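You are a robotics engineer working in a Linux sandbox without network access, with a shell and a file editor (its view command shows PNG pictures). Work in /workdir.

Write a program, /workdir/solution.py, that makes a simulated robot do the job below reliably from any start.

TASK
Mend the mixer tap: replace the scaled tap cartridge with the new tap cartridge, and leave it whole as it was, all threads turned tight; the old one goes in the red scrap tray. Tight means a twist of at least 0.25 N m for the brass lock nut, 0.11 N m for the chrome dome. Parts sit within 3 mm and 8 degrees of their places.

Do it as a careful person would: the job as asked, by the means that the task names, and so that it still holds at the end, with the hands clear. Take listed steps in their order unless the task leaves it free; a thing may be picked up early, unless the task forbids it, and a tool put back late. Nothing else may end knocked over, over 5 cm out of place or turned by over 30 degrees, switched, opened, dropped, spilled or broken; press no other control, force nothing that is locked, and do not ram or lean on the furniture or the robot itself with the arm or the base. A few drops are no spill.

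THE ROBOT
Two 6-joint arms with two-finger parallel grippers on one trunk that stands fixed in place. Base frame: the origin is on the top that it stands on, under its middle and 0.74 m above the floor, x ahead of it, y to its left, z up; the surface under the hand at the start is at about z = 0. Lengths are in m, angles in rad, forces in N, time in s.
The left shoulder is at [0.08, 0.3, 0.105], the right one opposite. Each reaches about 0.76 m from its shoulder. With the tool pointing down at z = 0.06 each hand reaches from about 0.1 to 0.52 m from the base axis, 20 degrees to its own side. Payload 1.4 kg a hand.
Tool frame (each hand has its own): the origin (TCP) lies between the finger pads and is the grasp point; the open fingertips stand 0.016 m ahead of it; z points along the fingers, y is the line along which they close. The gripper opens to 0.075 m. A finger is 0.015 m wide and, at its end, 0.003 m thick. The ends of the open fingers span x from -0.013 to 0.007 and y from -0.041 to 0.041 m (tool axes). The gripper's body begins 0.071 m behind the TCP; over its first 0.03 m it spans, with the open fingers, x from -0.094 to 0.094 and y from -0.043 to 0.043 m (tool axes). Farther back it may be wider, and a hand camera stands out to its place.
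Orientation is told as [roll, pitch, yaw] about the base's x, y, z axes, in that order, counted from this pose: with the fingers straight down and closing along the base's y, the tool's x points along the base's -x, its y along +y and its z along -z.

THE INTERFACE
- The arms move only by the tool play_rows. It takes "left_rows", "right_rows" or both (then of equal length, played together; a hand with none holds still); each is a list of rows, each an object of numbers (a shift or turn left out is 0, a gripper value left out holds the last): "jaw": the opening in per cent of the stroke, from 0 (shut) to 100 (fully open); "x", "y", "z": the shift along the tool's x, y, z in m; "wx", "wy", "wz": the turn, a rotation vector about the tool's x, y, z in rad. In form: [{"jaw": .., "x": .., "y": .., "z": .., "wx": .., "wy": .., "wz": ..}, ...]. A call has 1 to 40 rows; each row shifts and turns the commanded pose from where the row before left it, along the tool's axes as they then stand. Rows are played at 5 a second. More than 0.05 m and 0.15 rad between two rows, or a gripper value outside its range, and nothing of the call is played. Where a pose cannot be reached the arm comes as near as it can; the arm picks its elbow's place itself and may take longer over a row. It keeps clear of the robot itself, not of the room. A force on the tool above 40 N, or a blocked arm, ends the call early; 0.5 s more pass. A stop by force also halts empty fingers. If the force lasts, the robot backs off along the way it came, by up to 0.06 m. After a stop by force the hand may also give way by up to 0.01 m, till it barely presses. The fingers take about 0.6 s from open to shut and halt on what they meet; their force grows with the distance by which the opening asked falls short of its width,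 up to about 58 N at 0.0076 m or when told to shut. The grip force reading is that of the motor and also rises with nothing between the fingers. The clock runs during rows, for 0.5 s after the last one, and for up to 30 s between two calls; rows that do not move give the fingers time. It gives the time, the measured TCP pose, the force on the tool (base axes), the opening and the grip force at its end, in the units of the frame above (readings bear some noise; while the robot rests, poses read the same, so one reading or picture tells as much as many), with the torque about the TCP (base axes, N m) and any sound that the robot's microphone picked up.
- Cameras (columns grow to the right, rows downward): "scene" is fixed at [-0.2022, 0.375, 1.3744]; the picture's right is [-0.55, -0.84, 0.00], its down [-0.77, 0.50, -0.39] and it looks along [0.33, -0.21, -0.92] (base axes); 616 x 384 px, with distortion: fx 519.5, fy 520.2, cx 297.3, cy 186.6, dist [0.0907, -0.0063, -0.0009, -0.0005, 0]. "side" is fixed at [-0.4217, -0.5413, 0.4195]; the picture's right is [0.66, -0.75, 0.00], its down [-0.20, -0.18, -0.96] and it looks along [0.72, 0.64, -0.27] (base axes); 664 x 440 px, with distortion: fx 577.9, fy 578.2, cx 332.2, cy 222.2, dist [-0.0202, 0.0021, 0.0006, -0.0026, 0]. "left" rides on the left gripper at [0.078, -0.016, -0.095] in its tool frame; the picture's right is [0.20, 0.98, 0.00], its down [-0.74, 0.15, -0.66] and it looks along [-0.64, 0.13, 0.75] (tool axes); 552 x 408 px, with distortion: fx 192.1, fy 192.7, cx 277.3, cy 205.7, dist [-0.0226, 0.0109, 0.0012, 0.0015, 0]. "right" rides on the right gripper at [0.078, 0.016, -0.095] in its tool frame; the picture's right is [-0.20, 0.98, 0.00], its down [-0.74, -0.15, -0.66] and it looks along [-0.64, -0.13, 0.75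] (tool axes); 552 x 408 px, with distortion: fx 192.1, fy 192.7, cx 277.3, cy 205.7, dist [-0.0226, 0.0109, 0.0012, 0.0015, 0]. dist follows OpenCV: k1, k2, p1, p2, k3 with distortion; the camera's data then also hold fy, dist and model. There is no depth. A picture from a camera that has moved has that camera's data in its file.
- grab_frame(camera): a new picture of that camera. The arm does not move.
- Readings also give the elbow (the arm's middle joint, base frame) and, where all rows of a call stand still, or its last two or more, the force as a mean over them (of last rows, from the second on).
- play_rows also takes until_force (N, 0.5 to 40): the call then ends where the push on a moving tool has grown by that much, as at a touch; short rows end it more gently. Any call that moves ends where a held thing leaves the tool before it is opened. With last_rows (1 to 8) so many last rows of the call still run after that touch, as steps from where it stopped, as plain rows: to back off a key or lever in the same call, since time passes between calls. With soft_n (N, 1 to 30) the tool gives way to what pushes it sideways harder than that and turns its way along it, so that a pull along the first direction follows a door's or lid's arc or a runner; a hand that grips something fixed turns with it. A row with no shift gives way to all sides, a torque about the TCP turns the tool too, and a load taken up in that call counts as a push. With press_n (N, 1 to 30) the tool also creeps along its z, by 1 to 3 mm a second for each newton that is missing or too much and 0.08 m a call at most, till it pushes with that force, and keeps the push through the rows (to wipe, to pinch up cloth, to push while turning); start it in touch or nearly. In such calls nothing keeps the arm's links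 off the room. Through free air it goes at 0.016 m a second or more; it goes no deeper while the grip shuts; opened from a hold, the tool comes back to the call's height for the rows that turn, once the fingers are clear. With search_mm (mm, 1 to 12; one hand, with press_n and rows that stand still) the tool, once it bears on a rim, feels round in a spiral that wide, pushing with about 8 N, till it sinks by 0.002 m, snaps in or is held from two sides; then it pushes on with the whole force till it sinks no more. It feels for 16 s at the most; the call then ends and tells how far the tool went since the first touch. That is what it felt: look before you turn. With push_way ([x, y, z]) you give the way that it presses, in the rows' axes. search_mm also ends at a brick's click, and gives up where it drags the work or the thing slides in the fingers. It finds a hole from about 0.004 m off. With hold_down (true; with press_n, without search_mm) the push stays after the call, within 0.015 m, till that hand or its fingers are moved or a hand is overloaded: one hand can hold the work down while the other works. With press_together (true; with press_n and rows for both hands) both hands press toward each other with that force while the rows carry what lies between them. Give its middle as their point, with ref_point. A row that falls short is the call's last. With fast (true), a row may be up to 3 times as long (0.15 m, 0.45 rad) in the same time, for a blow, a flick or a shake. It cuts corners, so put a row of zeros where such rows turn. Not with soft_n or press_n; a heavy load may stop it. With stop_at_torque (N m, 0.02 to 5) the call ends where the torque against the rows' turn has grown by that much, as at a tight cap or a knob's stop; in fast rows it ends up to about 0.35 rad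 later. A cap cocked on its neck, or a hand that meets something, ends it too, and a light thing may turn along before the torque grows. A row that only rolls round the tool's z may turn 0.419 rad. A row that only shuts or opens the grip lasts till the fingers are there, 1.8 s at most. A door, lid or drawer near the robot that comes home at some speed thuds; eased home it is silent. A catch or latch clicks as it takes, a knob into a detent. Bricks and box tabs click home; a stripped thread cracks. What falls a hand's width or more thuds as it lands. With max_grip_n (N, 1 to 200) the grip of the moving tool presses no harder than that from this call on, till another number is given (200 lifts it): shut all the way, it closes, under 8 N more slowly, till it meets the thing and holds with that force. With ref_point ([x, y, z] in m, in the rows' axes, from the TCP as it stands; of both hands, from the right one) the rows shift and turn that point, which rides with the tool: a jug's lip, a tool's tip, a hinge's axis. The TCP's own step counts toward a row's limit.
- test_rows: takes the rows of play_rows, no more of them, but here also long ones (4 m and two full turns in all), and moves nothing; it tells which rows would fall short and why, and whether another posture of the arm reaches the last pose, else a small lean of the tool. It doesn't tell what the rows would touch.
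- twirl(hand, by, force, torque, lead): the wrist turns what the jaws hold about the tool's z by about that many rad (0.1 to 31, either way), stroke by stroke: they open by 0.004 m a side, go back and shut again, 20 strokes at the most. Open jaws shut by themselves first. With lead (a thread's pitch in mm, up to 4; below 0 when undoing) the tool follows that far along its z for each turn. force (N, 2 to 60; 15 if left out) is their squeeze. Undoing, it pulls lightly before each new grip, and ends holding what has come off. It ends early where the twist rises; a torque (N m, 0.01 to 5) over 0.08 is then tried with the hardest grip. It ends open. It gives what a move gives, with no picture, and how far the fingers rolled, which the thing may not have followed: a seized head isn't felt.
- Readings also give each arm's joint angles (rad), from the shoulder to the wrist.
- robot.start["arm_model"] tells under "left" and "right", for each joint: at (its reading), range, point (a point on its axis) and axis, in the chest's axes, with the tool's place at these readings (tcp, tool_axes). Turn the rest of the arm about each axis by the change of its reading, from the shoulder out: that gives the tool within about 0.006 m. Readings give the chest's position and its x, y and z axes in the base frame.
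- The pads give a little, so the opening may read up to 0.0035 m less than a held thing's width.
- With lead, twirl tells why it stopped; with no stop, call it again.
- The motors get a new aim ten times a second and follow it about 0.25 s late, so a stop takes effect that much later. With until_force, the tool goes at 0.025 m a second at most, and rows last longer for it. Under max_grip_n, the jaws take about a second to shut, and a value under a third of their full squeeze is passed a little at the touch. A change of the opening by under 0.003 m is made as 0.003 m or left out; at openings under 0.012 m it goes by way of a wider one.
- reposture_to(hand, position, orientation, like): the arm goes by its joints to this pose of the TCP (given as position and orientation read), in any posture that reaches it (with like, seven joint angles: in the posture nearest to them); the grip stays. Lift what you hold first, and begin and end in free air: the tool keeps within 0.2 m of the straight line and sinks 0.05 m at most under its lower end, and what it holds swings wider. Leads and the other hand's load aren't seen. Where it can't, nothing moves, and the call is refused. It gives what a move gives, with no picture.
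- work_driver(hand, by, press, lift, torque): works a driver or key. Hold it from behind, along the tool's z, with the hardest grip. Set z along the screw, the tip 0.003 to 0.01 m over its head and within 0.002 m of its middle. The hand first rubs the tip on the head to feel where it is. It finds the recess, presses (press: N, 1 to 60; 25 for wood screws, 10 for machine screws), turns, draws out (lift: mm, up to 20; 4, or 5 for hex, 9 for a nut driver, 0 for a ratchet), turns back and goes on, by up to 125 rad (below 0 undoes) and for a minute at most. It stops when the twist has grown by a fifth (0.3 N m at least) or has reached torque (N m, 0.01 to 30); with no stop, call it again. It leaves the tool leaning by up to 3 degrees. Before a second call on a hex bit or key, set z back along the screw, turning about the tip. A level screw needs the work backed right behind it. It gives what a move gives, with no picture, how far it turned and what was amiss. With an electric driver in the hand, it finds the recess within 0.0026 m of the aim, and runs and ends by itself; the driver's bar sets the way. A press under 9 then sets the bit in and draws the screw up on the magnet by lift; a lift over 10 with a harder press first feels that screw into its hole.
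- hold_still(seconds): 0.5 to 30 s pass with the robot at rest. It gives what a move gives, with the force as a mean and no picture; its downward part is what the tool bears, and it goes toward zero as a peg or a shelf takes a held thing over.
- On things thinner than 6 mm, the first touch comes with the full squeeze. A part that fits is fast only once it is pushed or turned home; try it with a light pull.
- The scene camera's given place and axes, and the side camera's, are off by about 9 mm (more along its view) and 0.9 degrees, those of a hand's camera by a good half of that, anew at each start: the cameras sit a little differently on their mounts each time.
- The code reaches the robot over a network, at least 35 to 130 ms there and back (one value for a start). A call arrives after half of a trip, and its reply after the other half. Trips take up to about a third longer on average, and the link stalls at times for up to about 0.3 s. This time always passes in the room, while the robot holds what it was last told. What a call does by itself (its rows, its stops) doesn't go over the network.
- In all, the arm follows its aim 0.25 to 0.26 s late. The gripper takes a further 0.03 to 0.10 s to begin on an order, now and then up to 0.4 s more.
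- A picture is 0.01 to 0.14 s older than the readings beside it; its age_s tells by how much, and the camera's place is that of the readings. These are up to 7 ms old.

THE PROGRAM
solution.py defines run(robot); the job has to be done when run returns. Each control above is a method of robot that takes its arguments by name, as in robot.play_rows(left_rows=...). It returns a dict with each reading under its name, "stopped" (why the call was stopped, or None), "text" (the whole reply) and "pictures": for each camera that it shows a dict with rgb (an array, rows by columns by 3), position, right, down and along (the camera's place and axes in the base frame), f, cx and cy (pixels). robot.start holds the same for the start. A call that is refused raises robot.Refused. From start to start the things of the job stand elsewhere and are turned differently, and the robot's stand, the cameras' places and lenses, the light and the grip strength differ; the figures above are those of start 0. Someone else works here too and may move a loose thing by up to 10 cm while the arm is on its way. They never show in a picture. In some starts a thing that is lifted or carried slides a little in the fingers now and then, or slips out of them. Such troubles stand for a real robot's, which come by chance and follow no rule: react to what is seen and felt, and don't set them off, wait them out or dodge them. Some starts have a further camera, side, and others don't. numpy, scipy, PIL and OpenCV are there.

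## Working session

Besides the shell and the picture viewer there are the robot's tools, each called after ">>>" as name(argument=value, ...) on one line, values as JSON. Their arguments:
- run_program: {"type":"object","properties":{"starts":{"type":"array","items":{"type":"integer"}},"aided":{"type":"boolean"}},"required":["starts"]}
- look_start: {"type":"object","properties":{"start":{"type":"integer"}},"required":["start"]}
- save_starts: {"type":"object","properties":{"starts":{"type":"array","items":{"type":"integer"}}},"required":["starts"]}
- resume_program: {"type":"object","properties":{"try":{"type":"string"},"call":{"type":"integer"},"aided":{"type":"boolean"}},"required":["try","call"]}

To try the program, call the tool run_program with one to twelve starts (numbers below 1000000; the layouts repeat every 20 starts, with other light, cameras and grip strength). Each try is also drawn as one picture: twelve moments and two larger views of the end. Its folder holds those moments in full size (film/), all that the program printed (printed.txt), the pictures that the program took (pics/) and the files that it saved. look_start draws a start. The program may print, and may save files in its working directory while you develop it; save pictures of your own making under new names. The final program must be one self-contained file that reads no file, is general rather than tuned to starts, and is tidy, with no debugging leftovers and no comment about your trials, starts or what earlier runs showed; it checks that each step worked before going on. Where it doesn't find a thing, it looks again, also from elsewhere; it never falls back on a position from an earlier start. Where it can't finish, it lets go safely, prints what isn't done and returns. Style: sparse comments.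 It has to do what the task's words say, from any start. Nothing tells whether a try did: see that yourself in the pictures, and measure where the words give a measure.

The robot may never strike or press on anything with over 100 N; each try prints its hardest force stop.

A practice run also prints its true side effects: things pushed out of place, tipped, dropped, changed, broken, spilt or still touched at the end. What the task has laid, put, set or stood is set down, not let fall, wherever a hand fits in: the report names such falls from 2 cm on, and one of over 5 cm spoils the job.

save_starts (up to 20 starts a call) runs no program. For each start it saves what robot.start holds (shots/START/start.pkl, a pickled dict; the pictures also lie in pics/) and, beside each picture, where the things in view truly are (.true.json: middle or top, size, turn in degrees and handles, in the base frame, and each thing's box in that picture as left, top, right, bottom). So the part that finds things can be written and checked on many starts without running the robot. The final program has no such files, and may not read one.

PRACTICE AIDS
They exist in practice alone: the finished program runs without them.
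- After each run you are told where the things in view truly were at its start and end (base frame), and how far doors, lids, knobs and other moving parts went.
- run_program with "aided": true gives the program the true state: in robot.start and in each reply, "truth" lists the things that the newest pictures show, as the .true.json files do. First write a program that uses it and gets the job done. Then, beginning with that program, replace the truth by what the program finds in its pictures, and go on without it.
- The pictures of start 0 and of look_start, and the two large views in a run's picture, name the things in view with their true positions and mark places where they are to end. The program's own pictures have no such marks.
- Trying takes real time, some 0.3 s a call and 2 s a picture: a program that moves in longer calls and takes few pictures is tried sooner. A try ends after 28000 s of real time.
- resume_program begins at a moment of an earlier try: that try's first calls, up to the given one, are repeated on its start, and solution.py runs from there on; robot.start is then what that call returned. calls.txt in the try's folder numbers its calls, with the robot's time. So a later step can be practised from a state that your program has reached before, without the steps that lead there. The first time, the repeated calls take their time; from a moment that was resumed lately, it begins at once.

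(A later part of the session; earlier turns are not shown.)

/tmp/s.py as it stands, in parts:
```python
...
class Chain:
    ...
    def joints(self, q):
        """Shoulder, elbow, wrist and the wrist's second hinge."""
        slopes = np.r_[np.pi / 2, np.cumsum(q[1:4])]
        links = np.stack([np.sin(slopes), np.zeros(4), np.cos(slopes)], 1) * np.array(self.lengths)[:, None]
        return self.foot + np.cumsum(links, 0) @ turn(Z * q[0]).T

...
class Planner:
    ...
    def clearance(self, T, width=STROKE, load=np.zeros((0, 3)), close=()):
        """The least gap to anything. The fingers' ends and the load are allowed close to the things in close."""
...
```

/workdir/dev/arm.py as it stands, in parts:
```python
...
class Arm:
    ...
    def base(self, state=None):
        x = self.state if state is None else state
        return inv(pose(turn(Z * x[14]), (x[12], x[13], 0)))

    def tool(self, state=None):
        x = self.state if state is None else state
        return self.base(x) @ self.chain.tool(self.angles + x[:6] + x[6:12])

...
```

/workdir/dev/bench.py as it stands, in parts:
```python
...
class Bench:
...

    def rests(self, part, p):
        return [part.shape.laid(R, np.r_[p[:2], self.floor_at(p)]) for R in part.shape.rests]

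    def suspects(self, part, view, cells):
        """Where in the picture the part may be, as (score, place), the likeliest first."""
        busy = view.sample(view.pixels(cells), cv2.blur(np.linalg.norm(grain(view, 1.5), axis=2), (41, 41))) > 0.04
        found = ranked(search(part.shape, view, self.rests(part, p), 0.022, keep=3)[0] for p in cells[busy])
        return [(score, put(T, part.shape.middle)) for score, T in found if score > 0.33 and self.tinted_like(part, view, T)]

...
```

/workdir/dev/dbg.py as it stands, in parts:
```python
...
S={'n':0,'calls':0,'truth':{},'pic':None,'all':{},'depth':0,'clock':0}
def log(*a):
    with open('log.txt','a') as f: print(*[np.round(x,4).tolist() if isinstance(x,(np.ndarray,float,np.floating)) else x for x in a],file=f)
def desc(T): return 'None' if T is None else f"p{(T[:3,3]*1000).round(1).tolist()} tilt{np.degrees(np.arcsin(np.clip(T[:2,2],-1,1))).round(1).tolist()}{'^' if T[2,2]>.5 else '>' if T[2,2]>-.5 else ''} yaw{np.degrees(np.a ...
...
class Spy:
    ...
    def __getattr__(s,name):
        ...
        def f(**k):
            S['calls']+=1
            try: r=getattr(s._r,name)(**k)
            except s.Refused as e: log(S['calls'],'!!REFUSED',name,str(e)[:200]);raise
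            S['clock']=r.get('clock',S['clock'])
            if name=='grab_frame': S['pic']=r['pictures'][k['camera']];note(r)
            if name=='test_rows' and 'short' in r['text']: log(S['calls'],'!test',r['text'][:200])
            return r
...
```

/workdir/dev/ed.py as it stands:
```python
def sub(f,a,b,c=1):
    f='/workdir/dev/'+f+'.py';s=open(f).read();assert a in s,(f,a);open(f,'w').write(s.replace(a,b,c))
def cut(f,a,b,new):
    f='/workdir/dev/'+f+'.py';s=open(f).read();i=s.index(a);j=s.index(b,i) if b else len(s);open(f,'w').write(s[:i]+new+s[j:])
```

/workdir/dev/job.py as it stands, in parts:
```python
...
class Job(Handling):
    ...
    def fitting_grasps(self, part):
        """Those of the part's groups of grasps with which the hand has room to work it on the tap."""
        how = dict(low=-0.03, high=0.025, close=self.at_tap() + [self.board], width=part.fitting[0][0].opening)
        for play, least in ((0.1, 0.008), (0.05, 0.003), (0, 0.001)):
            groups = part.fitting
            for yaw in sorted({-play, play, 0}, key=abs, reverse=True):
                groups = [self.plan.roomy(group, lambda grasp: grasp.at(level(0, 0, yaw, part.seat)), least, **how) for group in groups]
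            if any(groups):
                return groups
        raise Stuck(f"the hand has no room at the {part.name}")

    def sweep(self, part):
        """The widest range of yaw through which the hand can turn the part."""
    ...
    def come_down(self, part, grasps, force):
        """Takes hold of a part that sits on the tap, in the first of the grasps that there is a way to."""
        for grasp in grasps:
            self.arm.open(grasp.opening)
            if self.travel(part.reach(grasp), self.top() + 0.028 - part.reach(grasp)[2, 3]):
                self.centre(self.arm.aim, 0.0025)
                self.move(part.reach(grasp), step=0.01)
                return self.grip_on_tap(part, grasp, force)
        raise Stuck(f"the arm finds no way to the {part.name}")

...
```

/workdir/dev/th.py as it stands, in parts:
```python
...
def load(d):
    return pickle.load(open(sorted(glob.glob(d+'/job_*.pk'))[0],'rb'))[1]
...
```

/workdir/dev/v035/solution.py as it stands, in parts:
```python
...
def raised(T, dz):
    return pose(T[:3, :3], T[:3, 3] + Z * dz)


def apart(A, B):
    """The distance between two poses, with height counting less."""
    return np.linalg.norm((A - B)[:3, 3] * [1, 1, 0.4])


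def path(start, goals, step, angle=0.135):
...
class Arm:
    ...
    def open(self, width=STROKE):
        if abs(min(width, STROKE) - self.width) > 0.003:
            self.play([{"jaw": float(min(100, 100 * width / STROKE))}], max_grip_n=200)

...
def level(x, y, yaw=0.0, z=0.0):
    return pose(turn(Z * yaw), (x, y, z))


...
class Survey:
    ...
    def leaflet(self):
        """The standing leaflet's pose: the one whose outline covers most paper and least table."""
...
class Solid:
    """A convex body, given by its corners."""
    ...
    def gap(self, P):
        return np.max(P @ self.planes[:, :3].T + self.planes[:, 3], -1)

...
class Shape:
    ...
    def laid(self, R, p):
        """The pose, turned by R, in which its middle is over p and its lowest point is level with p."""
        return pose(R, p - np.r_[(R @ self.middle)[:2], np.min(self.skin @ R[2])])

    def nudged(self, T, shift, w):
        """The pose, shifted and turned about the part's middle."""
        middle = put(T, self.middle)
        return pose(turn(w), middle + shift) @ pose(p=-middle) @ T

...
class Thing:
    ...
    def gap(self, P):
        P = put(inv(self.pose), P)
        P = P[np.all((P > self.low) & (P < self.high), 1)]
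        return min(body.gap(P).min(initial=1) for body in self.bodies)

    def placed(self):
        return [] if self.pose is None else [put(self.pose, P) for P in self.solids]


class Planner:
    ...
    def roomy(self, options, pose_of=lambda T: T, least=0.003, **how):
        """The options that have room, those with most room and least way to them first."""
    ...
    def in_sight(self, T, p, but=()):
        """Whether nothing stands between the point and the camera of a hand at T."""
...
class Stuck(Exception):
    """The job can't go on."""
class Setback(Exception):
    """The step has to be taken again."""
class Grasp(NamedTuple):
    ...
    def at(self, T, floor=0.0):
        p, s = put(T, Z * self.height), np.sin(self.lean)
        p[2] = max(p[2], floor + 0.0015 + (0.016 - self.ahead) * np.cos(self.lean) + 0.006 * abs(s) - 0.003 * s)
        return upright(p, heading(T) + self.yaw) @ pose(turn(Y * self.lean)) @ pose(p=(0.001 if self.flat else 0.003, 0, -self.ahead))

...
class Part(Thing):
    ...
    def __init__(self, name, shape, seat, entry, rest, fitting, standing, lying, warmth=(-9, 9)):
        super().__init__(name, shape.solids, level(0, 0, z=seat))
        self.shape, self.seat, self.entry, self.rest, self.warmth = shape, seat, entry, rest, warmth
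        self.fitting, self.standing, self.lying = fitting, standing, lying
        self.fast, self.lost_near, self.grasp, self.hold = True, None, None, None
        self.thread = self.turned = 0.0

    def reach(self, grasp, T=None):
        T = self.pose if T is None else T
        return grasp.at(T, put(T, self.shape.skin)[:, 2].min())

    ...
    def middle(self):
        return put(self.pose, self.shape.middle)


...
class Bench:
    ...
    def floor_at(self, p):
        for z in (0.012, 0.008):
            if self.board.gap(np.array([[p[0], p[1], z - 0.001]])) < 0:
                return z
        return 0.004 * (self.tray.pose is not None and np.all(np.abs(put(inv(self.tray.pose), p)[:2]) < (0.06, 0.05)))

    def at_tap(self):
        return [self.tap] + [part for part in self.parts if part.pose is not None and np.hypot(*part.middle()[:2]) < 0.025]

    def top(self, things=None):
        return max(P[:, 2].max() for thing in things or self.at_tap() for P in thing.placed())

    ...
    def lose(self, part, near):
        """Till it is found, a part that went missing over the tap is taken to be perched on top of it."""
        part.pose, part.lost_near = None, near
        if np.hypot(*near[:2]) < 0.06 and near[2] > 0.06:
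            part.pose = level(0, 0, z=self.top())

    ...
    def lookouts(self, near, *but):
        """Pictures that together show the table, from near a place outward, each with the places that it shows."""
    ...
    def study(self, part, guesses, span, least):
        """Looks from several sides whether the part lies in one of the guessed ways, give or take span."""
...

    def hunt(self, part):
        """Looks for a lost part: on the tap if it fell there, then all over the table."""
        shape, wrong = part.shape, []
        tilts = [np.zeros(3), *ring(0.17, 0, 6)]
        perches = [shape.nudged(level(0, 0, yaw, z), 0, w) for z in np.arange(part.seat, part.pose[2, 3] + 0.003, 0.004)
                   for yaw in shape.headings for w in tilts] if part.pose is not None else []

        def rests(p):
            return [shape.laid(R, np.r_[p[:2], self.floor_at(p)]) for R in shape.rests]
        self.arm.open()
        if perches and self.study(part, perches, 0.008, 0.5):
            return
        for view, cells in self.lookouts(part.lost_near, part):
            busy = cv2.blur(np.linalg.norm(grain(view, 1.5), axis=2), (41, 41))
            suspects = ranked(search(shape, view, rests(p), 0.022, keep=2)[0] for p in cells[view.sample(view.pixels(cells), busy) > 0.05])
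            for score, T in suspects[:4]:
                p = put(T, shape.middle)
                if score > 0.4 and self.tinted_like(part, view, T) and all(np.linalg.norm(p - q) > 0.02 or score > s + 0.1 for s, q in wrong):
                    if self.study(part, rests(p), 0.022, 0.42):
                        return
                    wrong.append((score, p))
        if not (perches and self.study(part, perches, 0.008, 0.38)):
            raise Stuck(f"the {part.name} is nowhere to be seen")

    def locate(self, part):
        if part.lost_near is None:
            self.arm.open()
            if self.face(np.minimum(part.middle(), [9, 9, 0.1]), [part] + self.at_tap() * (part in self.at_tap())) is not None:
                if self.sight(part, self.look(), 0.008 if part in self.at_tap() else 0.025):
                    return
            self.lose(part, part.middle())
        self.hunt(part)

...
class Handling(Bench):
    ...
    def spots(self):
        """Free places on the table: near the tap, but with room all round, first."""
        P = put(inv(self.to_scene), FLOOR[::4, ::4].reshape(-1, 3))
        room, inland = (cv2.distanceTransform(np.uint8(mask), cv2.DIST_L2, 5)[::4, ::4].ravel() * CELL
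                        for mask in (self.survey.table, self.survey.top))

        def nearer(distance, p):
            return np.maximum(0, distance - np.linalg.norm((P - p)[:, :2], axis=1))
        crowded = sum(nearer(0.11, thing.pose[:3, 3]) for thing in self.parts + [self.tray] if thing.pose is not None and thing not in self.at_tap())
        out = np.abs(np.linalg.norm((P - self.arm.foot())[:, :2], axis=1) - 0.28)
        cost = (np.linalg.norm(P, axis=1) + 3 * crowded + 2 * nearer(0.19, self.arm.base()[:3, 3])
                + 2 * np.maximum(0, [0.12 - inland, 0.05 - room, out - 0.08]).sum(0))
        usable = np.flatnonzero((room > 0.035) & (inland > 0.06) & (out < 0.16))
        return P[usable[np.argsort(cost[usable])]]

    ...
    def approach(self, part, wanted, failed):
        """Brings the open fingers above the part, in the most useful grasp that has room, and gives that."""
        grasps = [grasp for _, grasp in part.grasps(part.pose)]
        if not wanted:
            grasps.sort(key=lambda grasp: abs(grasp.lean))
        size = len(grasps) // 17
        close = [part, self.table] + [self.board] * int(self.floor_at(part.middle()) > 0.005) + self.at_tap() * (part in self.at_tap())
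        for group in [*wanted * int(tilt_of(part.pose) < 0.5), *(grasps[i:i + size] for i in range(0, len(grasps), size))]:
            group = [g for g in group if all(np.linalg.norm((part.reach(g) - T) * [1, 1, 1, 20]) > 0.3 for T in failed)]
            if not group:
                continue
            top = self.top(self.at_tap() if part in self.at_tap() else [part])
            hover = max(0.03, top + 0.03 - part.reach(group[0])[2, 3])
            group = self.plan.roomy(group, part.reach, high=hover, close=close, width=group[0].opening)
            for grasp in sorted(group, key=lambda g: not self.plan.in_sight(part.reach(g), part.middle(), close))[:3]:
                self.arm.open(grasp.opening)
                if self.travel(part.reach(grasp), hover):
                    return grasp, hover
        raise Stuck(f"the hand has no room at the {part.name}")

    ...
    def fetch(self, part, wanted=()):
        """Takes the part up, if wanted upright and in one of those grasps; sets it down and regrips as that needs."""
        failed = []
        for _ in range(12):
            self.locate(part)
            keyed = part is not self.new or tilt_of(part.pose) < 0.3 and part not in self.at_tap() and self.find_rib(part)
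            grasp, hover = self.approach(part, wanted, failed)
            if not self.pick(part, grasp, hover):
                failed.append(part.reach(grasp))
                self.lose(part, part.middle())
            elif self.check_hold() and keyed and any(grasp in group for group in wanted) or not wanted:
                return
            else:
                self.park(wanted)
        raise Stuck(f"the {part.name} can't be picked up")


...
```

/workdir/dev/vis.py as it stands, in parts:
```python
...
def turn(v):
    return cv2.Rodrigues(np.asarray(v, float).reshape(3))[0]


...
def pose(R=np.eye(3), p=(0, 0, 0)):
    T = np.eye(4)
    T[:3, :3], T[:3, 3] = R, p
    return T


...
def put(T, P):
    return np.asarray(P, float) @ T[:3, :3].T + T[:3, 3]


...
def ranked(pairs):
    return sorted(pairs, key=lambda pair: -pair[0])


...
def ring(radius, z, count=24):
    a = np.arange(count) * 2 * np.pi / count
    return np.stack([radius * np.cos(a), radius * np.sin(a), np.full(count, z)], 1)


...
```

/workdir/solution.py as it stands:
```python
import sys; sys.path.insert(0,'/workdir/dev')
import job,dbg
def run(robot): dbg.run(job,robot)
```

```bash
cd /workdir/dev; python - <<'E'
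from ed import *
sub('hands',"""        close = [part, self.table] + [self.board] * int(self.floor_at(part.middle()) > 0.005) + self.at_tap() * (part in self.at_tap())
""","""        around = self.at_tap() if part in self.at_tap() else [part]
        close = around + [self.table] + [self.board] * int(self.floor_at(part.middle()) > 0.005)

        def blind(grasp):
            return sum(not self.plan.in_sight(raised(part.reach(grasp), z), part.middle(), close) for z in (0, hover))
""")
cut('hands',"            top = self.top(self.at_tap() if","                self.arm.open(grasp.opening)","""            hover = max(0.03, self.top(around) + 0.03 - part.reach(group[0])[2, 3])
            for grasp in sorted(self.plan.roomy(group, part.reach, high=hover, close=close, width=group[0].opening), key=blind)[:3]:
""")
sub('bench',"return grasp.at(T, put(T, self.shape.skin)[:, 2].min())","return grasp.at(T, max(0, put(T, self.shape.skin)[:, 2].min()))")
cut('bench',"    def rests(self, part, p):","    def suspects",'''    def rests(self, part, p):
        """The ways in which the part can lie at a place: level, and near the board's edge also tipped over it."""
        beyond = np.abs(p[:2]) - (0.07, 0.08)
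        tipped = turn(0.28 * np.cross(Z, np.r_[np.sign(p[:2]) * (beyond == beyond.max()), 0]))
        return ([part.shape.laid(R, np.r_[p[:2], self.floor_at(p)]) for R in part.shape.rests]
                + [part.shape.laid(tipped @ R, p * [1, 1, 0]) for R in part.shape.rests if abs(beyond.max()) < 0.035])

''')
cut('bench',"    def hunt(self, part):","    def locate",'''    def hunt(self, part):
        """Looks for a lost part, on the tap if it fell there and then all over the table. The more has been searched,
        the weaker a match will do; one that has misled before counts less."""
        found, tried = [(0, None)], []

        def matches():
            if part.pose is not None:
                yield 0, self.study(part, [part.shape.nudged(level(0, 0, yaw, z), 0, w) for w in (np.zeros(3), *ring(0.17, 0, 6))
                                           for z in np.arange(part.seat, part.pose[2, 3] + 0.003, 0.004) for yaw in part.shape.headings], 0.008)
            for n, (view, cells) in enumerate(self.lookouts(part.lost_near, part)):
                for score, p in self.suspects(part, view, cells)[:4]:
                    if all(np.linalg.norm(p - q) > 0.02 or score > s + 0.1 for s, q in tried):
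                        tried.append((score, p))
                        yield n, self.study(part, self.rests(part, p), 0.022)
                yield n + 1, (0, None)
        self.arm.open()
        for searched, (score, T) in matches():
            if score:
                found = ranked(found + [(score - 0.05 * sum(apart(T, wrong) < 0.015 for wrong in part.missed_at), T)])
            if found[0][0] > max(0.44, 0.55 - 0.02 * searched):
                break
        if found[0][0] < 0.35:
            raise Stuck(f"the {part.name} is nowhere to be seen")
        part.pose, part.lost_near = found[0][1], None

''')
sub('bench',"        self.thread = self.turned = 0.0\n","        self.thread, self.turned, self.missed_at = 0.0, 0.0, []\n")
sub('hands',"""                failed.append(part.reach(grasp))
""","""                failed.append(part.reach(grasp))
                part.missed_at.append(part.pose)
""")
sub('hands',"""        raise Stuck(f"the hand has no room at the {part.name}")

    def pick""","""        part.missed_at.append(part.pose)
        self.lose(part, part.middle())
        raise Setback(f"the hand has no room at the {part.name}")

    def pick""")
sub('hands',"""        out = np.abs(""","""        for solid in self.leaflet.placed():
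            crowded += np.maximum(0, 0.09 - Solid(solid).gap(P + Z * 0.001))
        out = np.abs(""")
sub('dbg',"""            S['calls']+=1
            try:""","""            S['calls']+=1;j=S.get('job')
            if STRESS and name=='play_rows' and j and j.held and not j.held.fast and 'travel' in who() and S.get('drops',0)<STRESS['most'] and any(n in j.held.name for n in STRESS['parts']) and np.random.rand()<STRESS['p']:
                key=j.arm.side+'_rows';rows=k[key];i=np.random.randint(len(rows));S['drops']=S.get('drops',0)+1
                rows=rows[:i]+[dict(rows[i],jaw=min(100,(j.arm.width+.012)/.00075))]+rows[i+1:i+2]
                s._r.play_rows(**{key:rows});S['calls']+=1;r=s._r.play_rows(**{key:[{'jaw':0},{}]});r['stopped']='drop';r['text']+='\\nDROP the held thing left the tool';return r
            try:""")
sub('dbg',"def log(*a):","STRESS={}\ndef log(*a):")
E
cat > sol_stress.py <<'E'
import sys; sys.path.insert(0,'/workdir/dev')
import job,dbg
dbg.STRESS.update(p=0.4,most=4,parts=[''])
def run(robot): dbg.run(job,robot)
E
cp sol_stress.py ../solution.py; python -c "import job,dbg"; grep -n "def ranked" -A4 vis.py
```

```text
45:def ranked(pairs):
46-    return sorted(pairs, key=lambda pair: -pair[0])
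47-
48-
49-def solve(residual, x, root, centre, soft=1.0, rounds=5):
```

>>> run_program(starts=[200,201,202,203,204,205,206,207,208,209,210,211], aided=true)

```text
start 200: the program ran to its end; ended at 1123 s after 505 calls; force stops 0; side effects: ut tap worn was dropped, not set down; picture: runs/037_start200/film.png
truly, at the start (base frame, m): new tap cartridge middle [0.077, -0.149, 0.032], turned -18.0 degrees; chrome dome middle [0.186, 0.114, 0.085], turned -101.0 degrees; tap lever middle [0.158, 0.119, 0.117], turned -101.0 degrees; red scrap tray top [0.218, -0.092, 0.004], turned 112.0 degrees; leaflet middle [0.456, 0.233, 0.133], turned -112.0 degrees; red scrap tray middle [0.218, -0.092, 0.014], turned -68.0 degrees
truly, at the end (base frame, m): new tap cartridge middle [0.077, -0.149, 0.032], turned -18.0 degrees; brass lock nut middle [0.304, 0.001, 0.012], turned -139.0 degrees; chrome dome middle [0.257, 0.334, 0.017], turned -57.0 degrees; tap lever middle [0.149, 0.027, 0.014], turned -162.0 degrees; scaled tap cartridge middle [0.193, -0.014, 0.017], turned -62.0 degrees; red scrap tray top [0.219, -0.099, 0.004], turned 112.0 degrees; red scrap tray middle [0.219, -0.099, 0.014], turned -68.0 degrees; leaflet middle [0.456, 0.233, 0.133], turned -112.0 degrees
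Stopped because the scaled cartridge is nowhere to be seen. Not done: put the scaled cartridge in the tray; put the new cartridge in; tighten the lock nut; tighten the dome; press the lever on; move the hand clear.

start 201: the program ran to its end; ended at 1527 s after 703 calls; force stops 0; side effects: ut tap nut on the floor; picture: runs/037_start201/film.png
truly, at the start (base frame, m): new tap cartridge middle [0.047, 0.111, 0.032], turned 89.0 degrees; chrome dome middle [0.099, -0.075, 0.085], turned 75.0 degrees; tap lever middle [0.126, -0.082, 0.117], turned 75.0 degrees; red scrap tray top [0.277, 0.217, 0.004], turned -124.0 degrees; red scrap tray middle [0.277, 0.217, 0.014], turned 56.0 degrees
truly, at the end (base frame, m): new tap cartridge middle [0.021, 0.169, 0.032], turned 90.0 degrees; chrome dome middle [0.206, -0.159, 0.017], turned 51.0 degrees; tap lever middle [0.185, 0.061, 0.014], turned -165.0 degrees; scaled tap cartridge middle [0.041, 0.069, 0.016], turned -166.0 degrees; red scrap tray top [0.277, 0.217, 0.004], turned -124.0 degrees; red scrap tray middle [0.277, 0.217, 0.014], turned 56.0 degrees; leaflet middle [-0.194, -0.305, 0.133], turned 62.0 degrees
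Stopped because the scaled cartridge is nowhere to be seen. Not done: put the scaled cartridge in the tray; put the new cartridge in; tighten the lock nut; tighten the dome; press the lever on; move the hand clear.

start 202: the program ran to its end; ended at 699 s after 250 calls; force stops 0; side effects: ut tap worn was dropped, not set down; picture: runs/037_start202/film.png
truly, at the start (base frame, m): new tap cartridge middle [0.11, 0.105, 0.032], turned 4.0 degrees; chrome dome middle [0.12, -0.147, 0.085], turned 75.0 degrees; tap lever middle [0.147, -0.155, 0.117], turned 75.0 degrees; red scrap tray top [0.209, 0.061, 0.004], turned -108.0 degrees; red scrap tray middle [0.209, 0.061, 0.014], turned 72.0 degrees
truly, at the end (base frame, m): new tap cartridge middle [0.11, 0.105, 0.032], turned 4.0 degrees; brass lock nut middle [0.161, -0.006, 0.012], turned 168.0 degrees; chrome dome middle [0.219, -0.236, 0.017], turned -143.0 degrees; tap lever middle [0.277, -0.07, 0.014], turned 75.0 degrees; scaled tap cartridge middle [0.156, -0.019, 0.035], turned 20.0 degrees; red scrap tray top [0.211, 0.067, 0.004], turned -110.0 degrees; red scrap tray middle [0.211, 0.067, 0.014], turned 70.0 degrees; leaflet middle [-0.173, -0.36, 0.133], turned 82.0 degrees
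Stopped because the scaled cartridge is nowhere to be seen. Not done: put the scaled cartridge in the tray; put the new cartridge in; tighten the lock nut; tighten the dome; press the lever on; move the hand clear.

start 203: the program ran to its end; ended at 2180 s after 1079 calls; force stops 0; side effects: ut tap dome on the floor; picture: runs/037_start203/film.png
truly, at the start (base frame, m): new tap cartridge middle [0.074, 0.13, 0.032], turned 8.0 degrees; chrome dome middle [0.138, -0.005, 0.085], turned 59.0 degrees; tap lever middle [0.162, -0.02, 0.117], turned 59.0 degrees; red scrap tray top [0.287, 0.112, 0.004], turned -135.0 degrees; red scrap tray middle [0.287, 0.112, 0.014], turned 45.0 degrees
truly, at the end (base frame, m): new tap cartridge middle [0.139, -0.006, 0.088], turned 59.0 degrees; brass lock nut middle [0.138, -0.005, 0.084], turned -23.0 degrees; chrome dome middle [0.609, -0.232, -0.723], turned -67.0 degrees; tap lever middle [0.246, -0.133, 0.014], turned 57.0 degrees; scaled tap cartridge middle [0.288, 0.115, 0.036], turned 75.0 degrees; red scrap tray top [0.287, 0.112, 0.004], turned -135.0 degrees; red scrap tray middle [0.287, 0.112, 0.014], turned 45.0 degrees
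Stopped because the dome is nowhere to be seen. Not done: tighten the dome; press the lever on; move the hand clear.

start 204: the program ran to its end; ended at 2239 s after 1167 calls; force stops 3, the hardest at 51 N; side effects: ut tap worn was dropped, not set down; picture: runs/037_start204/film.png
truly, at the start (base frame, m): new tap cartridge middle [0.193, 0.011, 0.032], turned -155.0 degrees; chrome dome middle [0.228, -0.162, 0.085], turned 91.0 degrees; tap lever middle [0.256, -0.161, 0.117], turned 91.0 degrees; red scrap tray top [0.246, 0.133, 0.004], turned -109.0 degrees; red scrap tray middle [0.246, 0.133, 0.014], turned 71.0 degrees
truly, at the end (base frame, m): new tap cartridge middle [0.192, 0.011, 0.032], turned -155.0 degrees; brass lock nut middle [0.105, -0.117, 0.012], turned -159.0 degrees; chrome dome middle [0.287, -0.417, 0.017], turned -63.0 degrees; tap lever middle [0.301, -0.01, 0.014], turned 159.0 degrees; scaled tap cartridge middle [0.214, 0.039, 0.018], turned 42.0 degrees; red scrap tray top [0.246, 0.135, 0.004], turned -108.0 degrees; red scrap tray middle [0.246, 0.135, 0.014], turned 72.0 degrees; leaflet middle [-0.141, -0.381, 0.133], turned 90.0 degrees
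Stopped because the scaled cartridge is nowhere to be seen. Not done: put the scaled cartridge in the tray; put the new cartridge in; tighten the lock nut; tighten the dome; press the lever on; move the hand clear.

start 205: the program ran to its end; ended at 1268 s after 572 calls; force stops 0; side effects: ut tap dome on the floor; picture: runs/037_start205/film.png
truly, at the start (base frame, m): new tap cartridge middle [0.074, -0.058, 0.032], turned 132.0 degrees; chrome dome middle [0.172, -0.195, 0.085], turned 89.0 degrees; tap lever middle [0.201, -0.196, 0.117], turned 89.0 degrees; red scrap tray top [0.212, 0.009, 0.004], turned 113.0 degrees; red scrap tray middle [0.212, 0.009, 0.014], turned -67.0 degrees
truly, at the end (base frame, m): 
Stopped because the dome is nowhere to be seen. Not done: tighten the dome; press the lever on; move the hand clear.

start 206: the program ran to its end; ended at 32 s after 2 calls; force stops 0; side effects: none; picture: runs/037_start206/film.png
truly, at the start (base frame, m): new tap cartridge middle [0.153, -0.041, 0.032], turned -4.0 degrees; chrome dome middle [0.159, -0.207, 0.085], turned 85.0 degrees; tap lever middle [0.187, -0.21, 0.117], turned 85.0 degrees; red scrap tray top [0.267, 0.009, 0.004], turned -99.0 degrees; red scrap tray middle [0.267, 0.009, 0.014], turned 81.0 degrees
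truly, at the end (base frame, m): new tap cartridge middle [0.153, -0.041, 0.032], turned -4.0 degrees; chrome dome middle [0.159, -0.207, 0.085], turned 85.0 degrees; tap lever middle [0.187, -0.21, 0.117], turned 85.0 degrees; red scrap tray top [0.267, 0.009, 0.004], turned -99.0 degrees; red scrap tray middle [0.267, 0.009, 0.014], turned 81.0 degrees
Stopped because the tap can't be made out from close by. Not done: find the tap; pull the lever off; unscrew the dome; unscrew the lock nut; put the scaled cartridge in the tray; put the new cartridge in; tighten the lock nut; tighten the dome; press the lever on; move the hand clear.

start 207: the program ran to its end; ended at 2245 s after 857 calls; force stops 0; side effects: ut tap worn was dropped, not set down; picture: runs/037_start207/film.png
truly, at the start (base frame, m): new tap cartridge middle [0.08, 0.147, 0.032], turned -145.0 degrees; chrome dome middle [0.113, -0.061, 0.085], turned 84.0 degrees; tap lever middle [0.142, -0.063, 0.117], turned 84.0 degrees; red scrap tray top [0.192, 0.129, 0.004], turned -119.0 degrees; red scrap tray middle [0.192, 0.129, 0.014], turned 61.0 degrees
truly, at the end (base frame, m): new tap cartridge middle [0.08, 0.147, 0.032], turned -145.0 degrees; brass lock nut middle [0.119, -0.194, 0.024], turned -106.0 degrees; chrome dome middle [0.227, -0.129, 0.017], turned -2.0 degrees; tap lever middle [0.26, 0.007, 0.014], turned 84.0 degrees; scaled tap cartridge middle [0.078, 0.091, 0.016], turned 138.0 degrees; red scrap tray top [0.192, 0.129, 0.004], turned -119.0 degrees; leaflet middle [-0.222, -0.308, 0.133], turned 64.0 degrees; red scrap tray middle [0.192, 0.129, 0.014], turned 61.0 degrees
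Stopped because the scaled cartridge is nowhere to be seen. Not done: put the scaled cartridge in the tray; put the new cartridge in; tighten the lock nut; tighten the dome; press the lever on; move the hand clear.

start 208: the program ran to its end; ended at 7242 s after 3365 calls; force stops 44, the hardest at 58 N; side effects: none; picture: runs/037_start208/film.png
truly, at the start (base frame, m): new tap cartridge middle [0.145, -0.155, 0.032], turned 96.0 degrees; chrome dome middle [0.267, -0.173, 0.085], turned 95.0 degrees; tap lever middle [0.296, -0.171, 0.117], turned 95.0 degrees; red scrap tray top [0.152, 0.123, 0.004], turned -117.0 degrees; red scrap tray middle [0.152, 0.123, 0.014], turned 63.0 degrees
truly, at the end (base frame, m): new tap cartridge middle [0.269, -0.172, 0.088], turned 95.0 degrees; chrome dome middle [0.267, -0.173, 0.085], turned 88.0 degrees; tap lever middle [0.289, -0.052, 0.014], turned -72.0 degrees; scaled tap cartridge middle [0.158, 0.122, 0.036], turned 79.0 degrees; red scrap tray top [0.152, 0.123, 0.004], turned -117.0 degrees; red scrap tray middle [0.152, 0.123, 0.014], turned 63.0 degrees
Stopped because the hand has no room at the lever. Not done: press the lever on; move the hand clear.

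start 209: the program ran to its end; ended at 1498 s after 819 calls; force stops 0; side effects: none; picture: runs/037_start209/film.png
truly, at the start (base frame, m): new tap cartridge middle [0.148, -0.023, 0.032], turned 97.0 degrees; chrome dome middle [0.135, 0.114, 0.085], turned -79.0 degrees; tap lever middle [0.107, 0.108, 0.117], turned -79.0 degrees; red scrap tray top [0.12, -0.137, 0.004], turned 84.0 degrees; leaflet middle [0.401, 0.302, 0.133], turned -93.0 degrees; red scrap tray middle [0.12, -0.137, 0.014], turned -96.0 degrees
truly, at the end (base frame, m): new tap cartridge middle [0.134, 0.113, 0.088], turned -79.0 degrees; chrome dome middle [0.135, 0.114, 0.085], turned 93.0 degrees; tap lever middle [0.107, 0.109, 0.117], turned -80.0 degrees; scaled tap cartridge middle [0.124, -0.138, 0.036], turned 26.0 degrees; red scrap tray top [0.12, -0.137, 0.004], turned 84.0 degrees; leaflet middle [0.401, 0.302, 0.133], turned -93.0 degrees; red scrap tray middle [0.12, -0.137, 0.014], turned -96.0 degrees

start 210: the program ran to its end; ended at 1098 s after 766 calls; force stops 0; side effects: none; picture: runs/037_start210/film.png
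truly, at the start (base frame, m): new tap cartridge middle [0.174, -0.019, 0.032], turned -60.0 degrees; chrome dome middle [0.142, 0.106, 0.085], turned -98.0 degrees; tap lever middle [0.114, 0.11, 0.117], turned -98.0 degrees; red scrap tray top [0.143, -0.149, 0.004], turned -114.0 degrees; leaflet middle [0.395, 0.204, 0.133], turned -90.0 degrees; red scrap tray middle [0.143, -0.149, 0.014], turned 66.0 degrees
truly, at the end (base frame, m): new tap cartridge middle [0.141, 0.106, 0.088], turned -99.0 degrees; chrome dome middle [0.142, 0.106, 0.085], turned -88.0 degrees; tap lever middle [0.114, 0.11, 0.117], turned -98.0 degrees; scaled tap cartridge middle [0.141, -0.145, 0.036], turned -54.0 degrees; red scrap tray top [0.143, -0.149, 0.004], turned -114.0 degrees; leaflet middle [0.395, 0.204, 0.133], turned -90.0 degrees; red scrap tray middle [0.143, -0.149, 0.014], turned 66.0 degrees

start 211: the program ran to its end; ended at 1768 s after 996 calls; force stops 0; side effects: none; picture: runs/037_start211/film.png
truly, at the start (base frame, m): new tap cartridge middle [0.084, -0.019, 0.032], turned 75.0 degrees; chrome dome middle [0.187, -0.195, 0.085], turned 91.0 degrees; tap lever middle [0.215, -0.194, 0.117], turned 91.0 degrees; red scrap tray top [0.258, 0.0, 0.004], turned -88.0 degrees; red scrap tray middle [0.258, 0.0, 0.014], turned 92.0 degrees
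truly, at the end (base frame, m): new tap cartridge middle [0.188, -0.195, 0.088], turned 91.0 degrees; chrome dome middle [0.187, -0.195, 0.085], turned -1.0 degrees; tap lever middle [0.215, -0.193, 0.117], turned 92.0 degrees; scaled tap cartridge middle [0.277, 0.036, 0.036], turned 155.0 degrees; red scrap tray top [0.275, 0.037, 0.004], turned -90.0 degrees; red scrap tray middle [0.275, 0.037, 0.014], turned 90.0 degrees; leaflet middle [-0.132, -0.44, 0.133], turned 98.0 degrees
```

```bash
cd /workdir; dev/lg 037_start206 . 220; for s in 200 202 204 207; do echo "--- $s"; dev/lg 037_start$s 'suspects scaled|study scaled' 170 | head -7; done
```

```text
0 == attempt t0 cpu2
0 !travel False p[18.5 -191.4 180] tilt[8.4 -10.8] yaw28.9 4.1
0 !travel False p[67.5 -180.1 180] tilt[6.5 -4.7] yaw44.1 4
0 !travel False p[18.5 -191.4 180] tilt[8.4 -10.8] yaw28.9 4.1
0 !travel False p[67.5 -180.1 180] tilt[6.5 -4.7] yaw44.1 4.1
0 == give_up t0 cpu19
0 !travel False p[62.8 -212.5 140] tilt[0 0] yaw-45 4.9
0 !travel False p[105.3 -254.9 140] tilt[0 0] yaw-45 4.7
0 !travel False p[147.7 -297.3 140] tilt[0 0] yaw-45 4.3
0 !travel False p[25.5 -241.1 140] tilt[0 0] yaw-60 4.9
0 !travel False p[55.5 -293.1 140] tilt[0 0] yaw-60 4.8
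0 !travel False p[85.5 -345 140] tilt[0 0] yaw-60 4.5
0 !travel False p[62.8 -212.5 140] tilt[0 0] yaw-45 5
0 !travel False p[105.3 -254.9 140] tilt[0 0] yaw-45 4.8
0 !travel False p[147.7 -297.3 140] tilt[0 0] yaw-45 4.7
0 !travel False p[25.5 -241.1 140] tilt[0 0] yaw-60 5.2
0 !travel False p[55.5 -293.1 140] tilt[0 0] yaw-60 5.2
0 !travel False p[85.5 -345 140] tilt[0 0] yaw-60 4.9
0 == END t0 cpu78
== FINAL lever true[-0.3 -0.5 103] tilt0 yaw0
== FINAL dome true[0 0 68] tilt0 yaw0
== FINAL lock nut unseen
== FINAL scaled unseen
== FINAL new true[-20.5 166.3 0] tilt0 yaw-89
--- 200
150 -> suspects scaled
153 -> suspects scaled
156 -> suspects scaled (0.47 [-44 118 18])
165 -> study scaled 0.55 p[-56.9 106.3 14.5] tilt[49.9 40.1]> yaw130.1 true[-31.3 124.3 -4] tilt90 yaw39
171 -> suspects scaled (0.55 [-44 118 18])
180 -> study scaled 0.56 p[-58.2 108 15.1] tilt[52.3 37.6]> yaw-90 true[-31.3 124.3 -4] tilt90 yaw39
183 -> suspects scaled
--- 202
153 -> study scaled 0 p[3.5 4.8 53.6] tilt[-1 -14.3]^ yaw57.1 true[1.6 133 14] tilt85 yaw-55
156 -> suspects scaled
159 -> suspects scaled
162 -> suspects scaled
165 -> suspects scaled
168 -> suspects scaled
171 -> suspects scaled
--- 204
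189 -> suspects scaled (0.36 [-1 190 18]) (0.36 [-2 189 18])
198 -> study scaled 0.5 p[9.6 177.9 14.5] tilt[-40.1 49.9]> yaw-139.9 true[-10.5 201.2 -7] tilt90 yaw-49
201 -> suspects scaled (0.5 [-2 191 18]) (0.49 [-2 191 18])
210 -> study scaled 0.49 p[9.6 178.5 16] tilt[-39.6 50.3]> yaw-90 true[-10.5 201.2 -7] tilt90 yaw-49
213 -> suspects scaled (0.58 [-1 191 18]) (0.56 [-1 191 18])
219 -> suspects scaled (0.56 [-1 191 18]) (0.56 [-2 190 18])
228 -> study scaled 0.48 p[9.5 178 16] tilt[-40 49.9]> yaw-90 true[-10.5 201.2 -7] tilt90 yaw-49
--- 207
179 -> suspects scaled
182 -> suspects scaled
185 -> suspects scaled (0.39 [-58 137 18])
195 -> study scaled 0.58 p[-68.5 122.2 18.8] tilt[37.1 52.6]> yaw-90 true[-50.7 147.5 -9] tilt90 yaw54
201 -> suspects scaled (0.62 [-58 137 18]) (0.37 [-63 139 18])
210 -> study scaled 0.58 p[-69.3 122.7 16.4] tilt[37.3 52.6]> yaw-90 true[-50.7 147.5 -9] tilt90 yaw54
216 -> suspects scaled (0.55 [-58 136 18])
```

View /workdir/runs/037_start206/pics/000_scene.png

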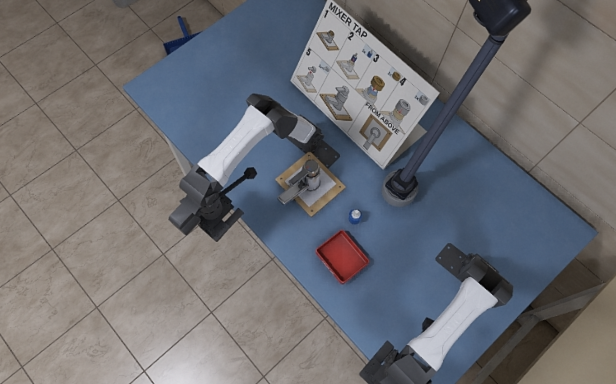

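```bash
cd /workdir/dev; cat th.py; python - <<'E'
from th import *
import glob
s,j=pickle.load(open('/workdir/runs/037_start206/job_0000_attempt.pk','rb'))
print(dbg.desc(j.to_scene@j.leaflet.pose))
q=j.arm.angles;joints=j.arm.chain.joints(q);print(joints.round(3))
links=put(j.arm.base(),np.vstack([np.linspace(a,b,9) for a,b in zip(joints,joints[1:])]))
print([round(j.leaflet.gap(l[None])-.045,3) for l in links]);print(j.plan.clearance(j.arm.tool()))
E
cat ../runs/037_start206/pics/000_scene.true.json 2>/dev/null | head -c 600; grep -h leaflet ../shots/6/*true.json ../shots/6/pics/*true.json 2>/dev/null| head -c 600; cd ..; dev/lg 037_start200 '==|->|!' 150 | awk '$1>=165 && $1<=260' | grep -v 'suspects scaled$'
```

```text
"""offline test of suspects(): every sampled look, every loose part taken as lost"""
import sys;sys.path.insert(0,'/workdir/dev')
from job import *
import pickle,glob,dbg,time
def load(d):
    return pickle.load(open(sorted(glob.glob(d+'/job_*.pk'))[0],'rb'))[1]
def setup(j,s):
    for p,q in zip(j.parts,tap_parts()): p.tint=q.tint;p.shape=q.shape
    for t in j.plan.things: t.pose=s['poses'][t.name]
    j.arm.base=lambda *a:s['base']
    v=View(s['pic']);v.pose=s['C'];v.board=s['board'];v.hidden=shade(v,hand_solids(s['w']),s['M']);return v
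def truth(s,name):
    t=[t for k,t in s['truth'].items() if name.split()[0 if 'cartridge' in name else -1] in k]
    return (put(inv(s['B']),t[0]['centre']),t[0]['tilt']) if t else (None,None)
def cells_of(j,v):
    cells=put(inv(j.to_scene),FLOOR[::10,::10][j.survey.top[::10,::10]]);cells=np.array([p+Z*(j.floor_at(p)+.018) for p in cells])
    uv=v.pixels(cells);return cells[v.inside(uv,12)&(np.linalg.norm((cells-v.pose[:3,3])[:,:2],axis=1)<.27)&(v.sample(uv,cv2.blur(v.hidden,(25,25)))<.9)]
if __name__=='__main__':
  for d in sorted(glob.glob(f'/workdir/runs/{sys.argv[1]}*')):
    hunts=[(int(l.split()[0]),' '.join(l.split()[3:-2])) for l in open(d+'/log.txt') if '== hunt' in l]
    if not hunts or '034_start30' in d: continue
    j=load(d)
    for f in sorted(glob.glob(d+'/my_*.pkl')):
        s=pickle.load(open(f,'rb'));n=int(f[-8:-4])
        if not re.search('study|lookouts',s['who']) or s['held']: continue
        name=[h for c,h in hunts if c<=n][-1];v=setup(j,s);part=[p for p in j.parts if p.name==name][0]
        j.blank_known(v,part);t=time.time();r=j.suspects(part,v,cells_of(j,v));p,tilt=truth(s,name)
        good=[x for x,q in r if p is not None and np.linalg.norm((q-p)[:2])<(.04 if 'lever' in name else .025)];bad=[(round(float(x),2),(q*1000).round().astype(int).tolist()) for x,q in r if x not in good]
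        print(d[-9:],n,name[:6],tilt,'true',np.round(good[:1],2),'false',bad[:2],f'{time.time()-t:.0f}s')
p[-172.0, -293.0, 0.0] tilt[0.0, 0.0]^ yaw-6.4
[[ 0.08  -0.3    0.105]
 [ 0.193 -0.299  0.344]
 [ 0.444 -0.296  0.365]
 [ 0.443 -0.296  0.291]]
[np.float64(0.955), np.float64(0.955), np.float64(0.955), np.float64(0.955), np.float64(0.955), np.float64(0.955), np.float64(0.955), np.float64(0.955), np.float64(0.955), np.float64(0.955), np.float64(0.955), np.float64(0.955), np.float64(0.955), np.float64(0.955), np.float64(0.955), np.float64(0.955), np.float64(0.955), np.float64(0.955), np.float64(0.955), np.float64(0.955), np.float64(0.955), np.float64(0.955), np.float64(0.955), np.float64(0.955), np.float64(0.955), np.float64(0.955), np.float64(0.955)]
-0.002768825470765679
165 -> study scaled 0.55 p[-56.9 106.3 14.5] tilt[49.9 40.1]> yaw130.1 true[-31.3 124.3 -4] tilt90 yaw39
165 -> hunt scaled p[-56.9 106.3 14.5] tilt[49.9 40.1]> yaw130.1 true[-31.3 124.3 -4] tilt90 yaw39
165 == fetch scaled t302.6 cpu35
168 -> sight scaled True 0.6 p[-58.2 106.4 15.6] tilt[51.3 38.7]> yaw128.7 true[-31.3 124.3 -4] tilt90 yaw39
168 !!SETBACK the hand has no room at the scaled
168 == hunt scaled t306.4 cpu36
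171 -> suspects scaled (0.55 [-44 118 18])
180 -> study scaled 0.56 p[-58.2 108 15.1] tilt[52.3 37.6]> yaw-90 true[-31.3 124.3 -4] tilt90 yaw39
186 -> suspects scaled (0.36 [-50 114 18])
186 -> hunt scaled p[-58.2 108 15.1] tilt[52.3 37.6]> yaw-90 true[-31.3 124.3 -4] tilt90 yaw39
186 == fetch scaled t342.8 cpu64
189 -> sight scaled True 0.67 p[-57.5 107.6 16.3] tilt[52.2 37.8]> yaw-89.9 true[-31.3 124.3 -4] tilt90 yaw39
189 !!SETBACK the hand has no room at the scaled
189 == hunt scaled t351.6 cpu64
204 -> suspects scaled (0.35 [-63 -37 22])
210 -> study scaled 0.21 p[-31.6 -67.6 13.2] tilt[-22.2 67.7]> yaw105.5 true[-31.3 124.3 -4] tilt90 yaw39
216 -> suspects scaled (0.48 [-45 118 18])
225 -> study scaled 0.53 p[-58.1 105.8 17] tilt[51.3 38.6]> yaw-91.4 true[-31.3 124.3 -4] tilt90 yaw39
231 -> suspects scaled (0.45 [-44 119 18])
234 -> suspects scaled (0.37 [-37 107 26])
238 !test left hand would fall short: row 5 6 7 8 9 10 12 13 14 15 16 17 18 19 (row 5: the arm would meet the other arm; short by 0.017 m and 0.052 ra
239 !test left hand would fall short: row 4 5 6 7 8 9 10 11 (row 4: the arm would meet the other arm; short by 0.013 m and 0.017 rad; another posture 
240 !test left hand would fall short: row 4 5 6 7 8 9 10 11 12 13 14 (row 4: the arm would meet the other arm; short by 0.023 m and 0.035 rad; another
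241 !test left hand would fall short: row 5 6 7 8 9 10 11 12 13 14 15 16 17 18 19 20 21 (row 5: the arm would meet the other arm; short by 0.018 m and
241 !travel False p[189 276.4 105] tilt[0 0] yaw-163.6 0.9
254 !test left hand would fall short: row 16 17 (row 16: the arm would meet the other arm; short by 0.005 m and 0 rad; no clear posture reaches the la
255 !test left hand would fall short: row 17 18 (row 17: the arm would meet the other arm; short by 0.027 m and 0.035 rad; no clear posture reaches th
256 !test left hand would fall short: row 17 18 19 (row 17: the arm would meet the other arm; short by 0.028 m and 0.035 rad; no clear posture reaches
257 !test left hand would fall short: row 17 18 19 (row 17: the arm would meet the other arm; short by 0.03 m and 0.052 rad; no clear posture reaches 
258 !test left hand would fall short: row 18 19 (row 18: the arm would meet the other arm; short by 0.012 m and 0.017 rad; no clear posture reaches th
259 !test left hand would fall short: row 17 18 (row 17: the arm would meet the other arm; short by 0.027 m and 0.035 rad; no clear posture reaches th
260 !test left hand would fall short: row 18 (row 18: the arm would meet the other arm; short by 0.042 m and 0.052 rad; no clear posture reaches the l
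```

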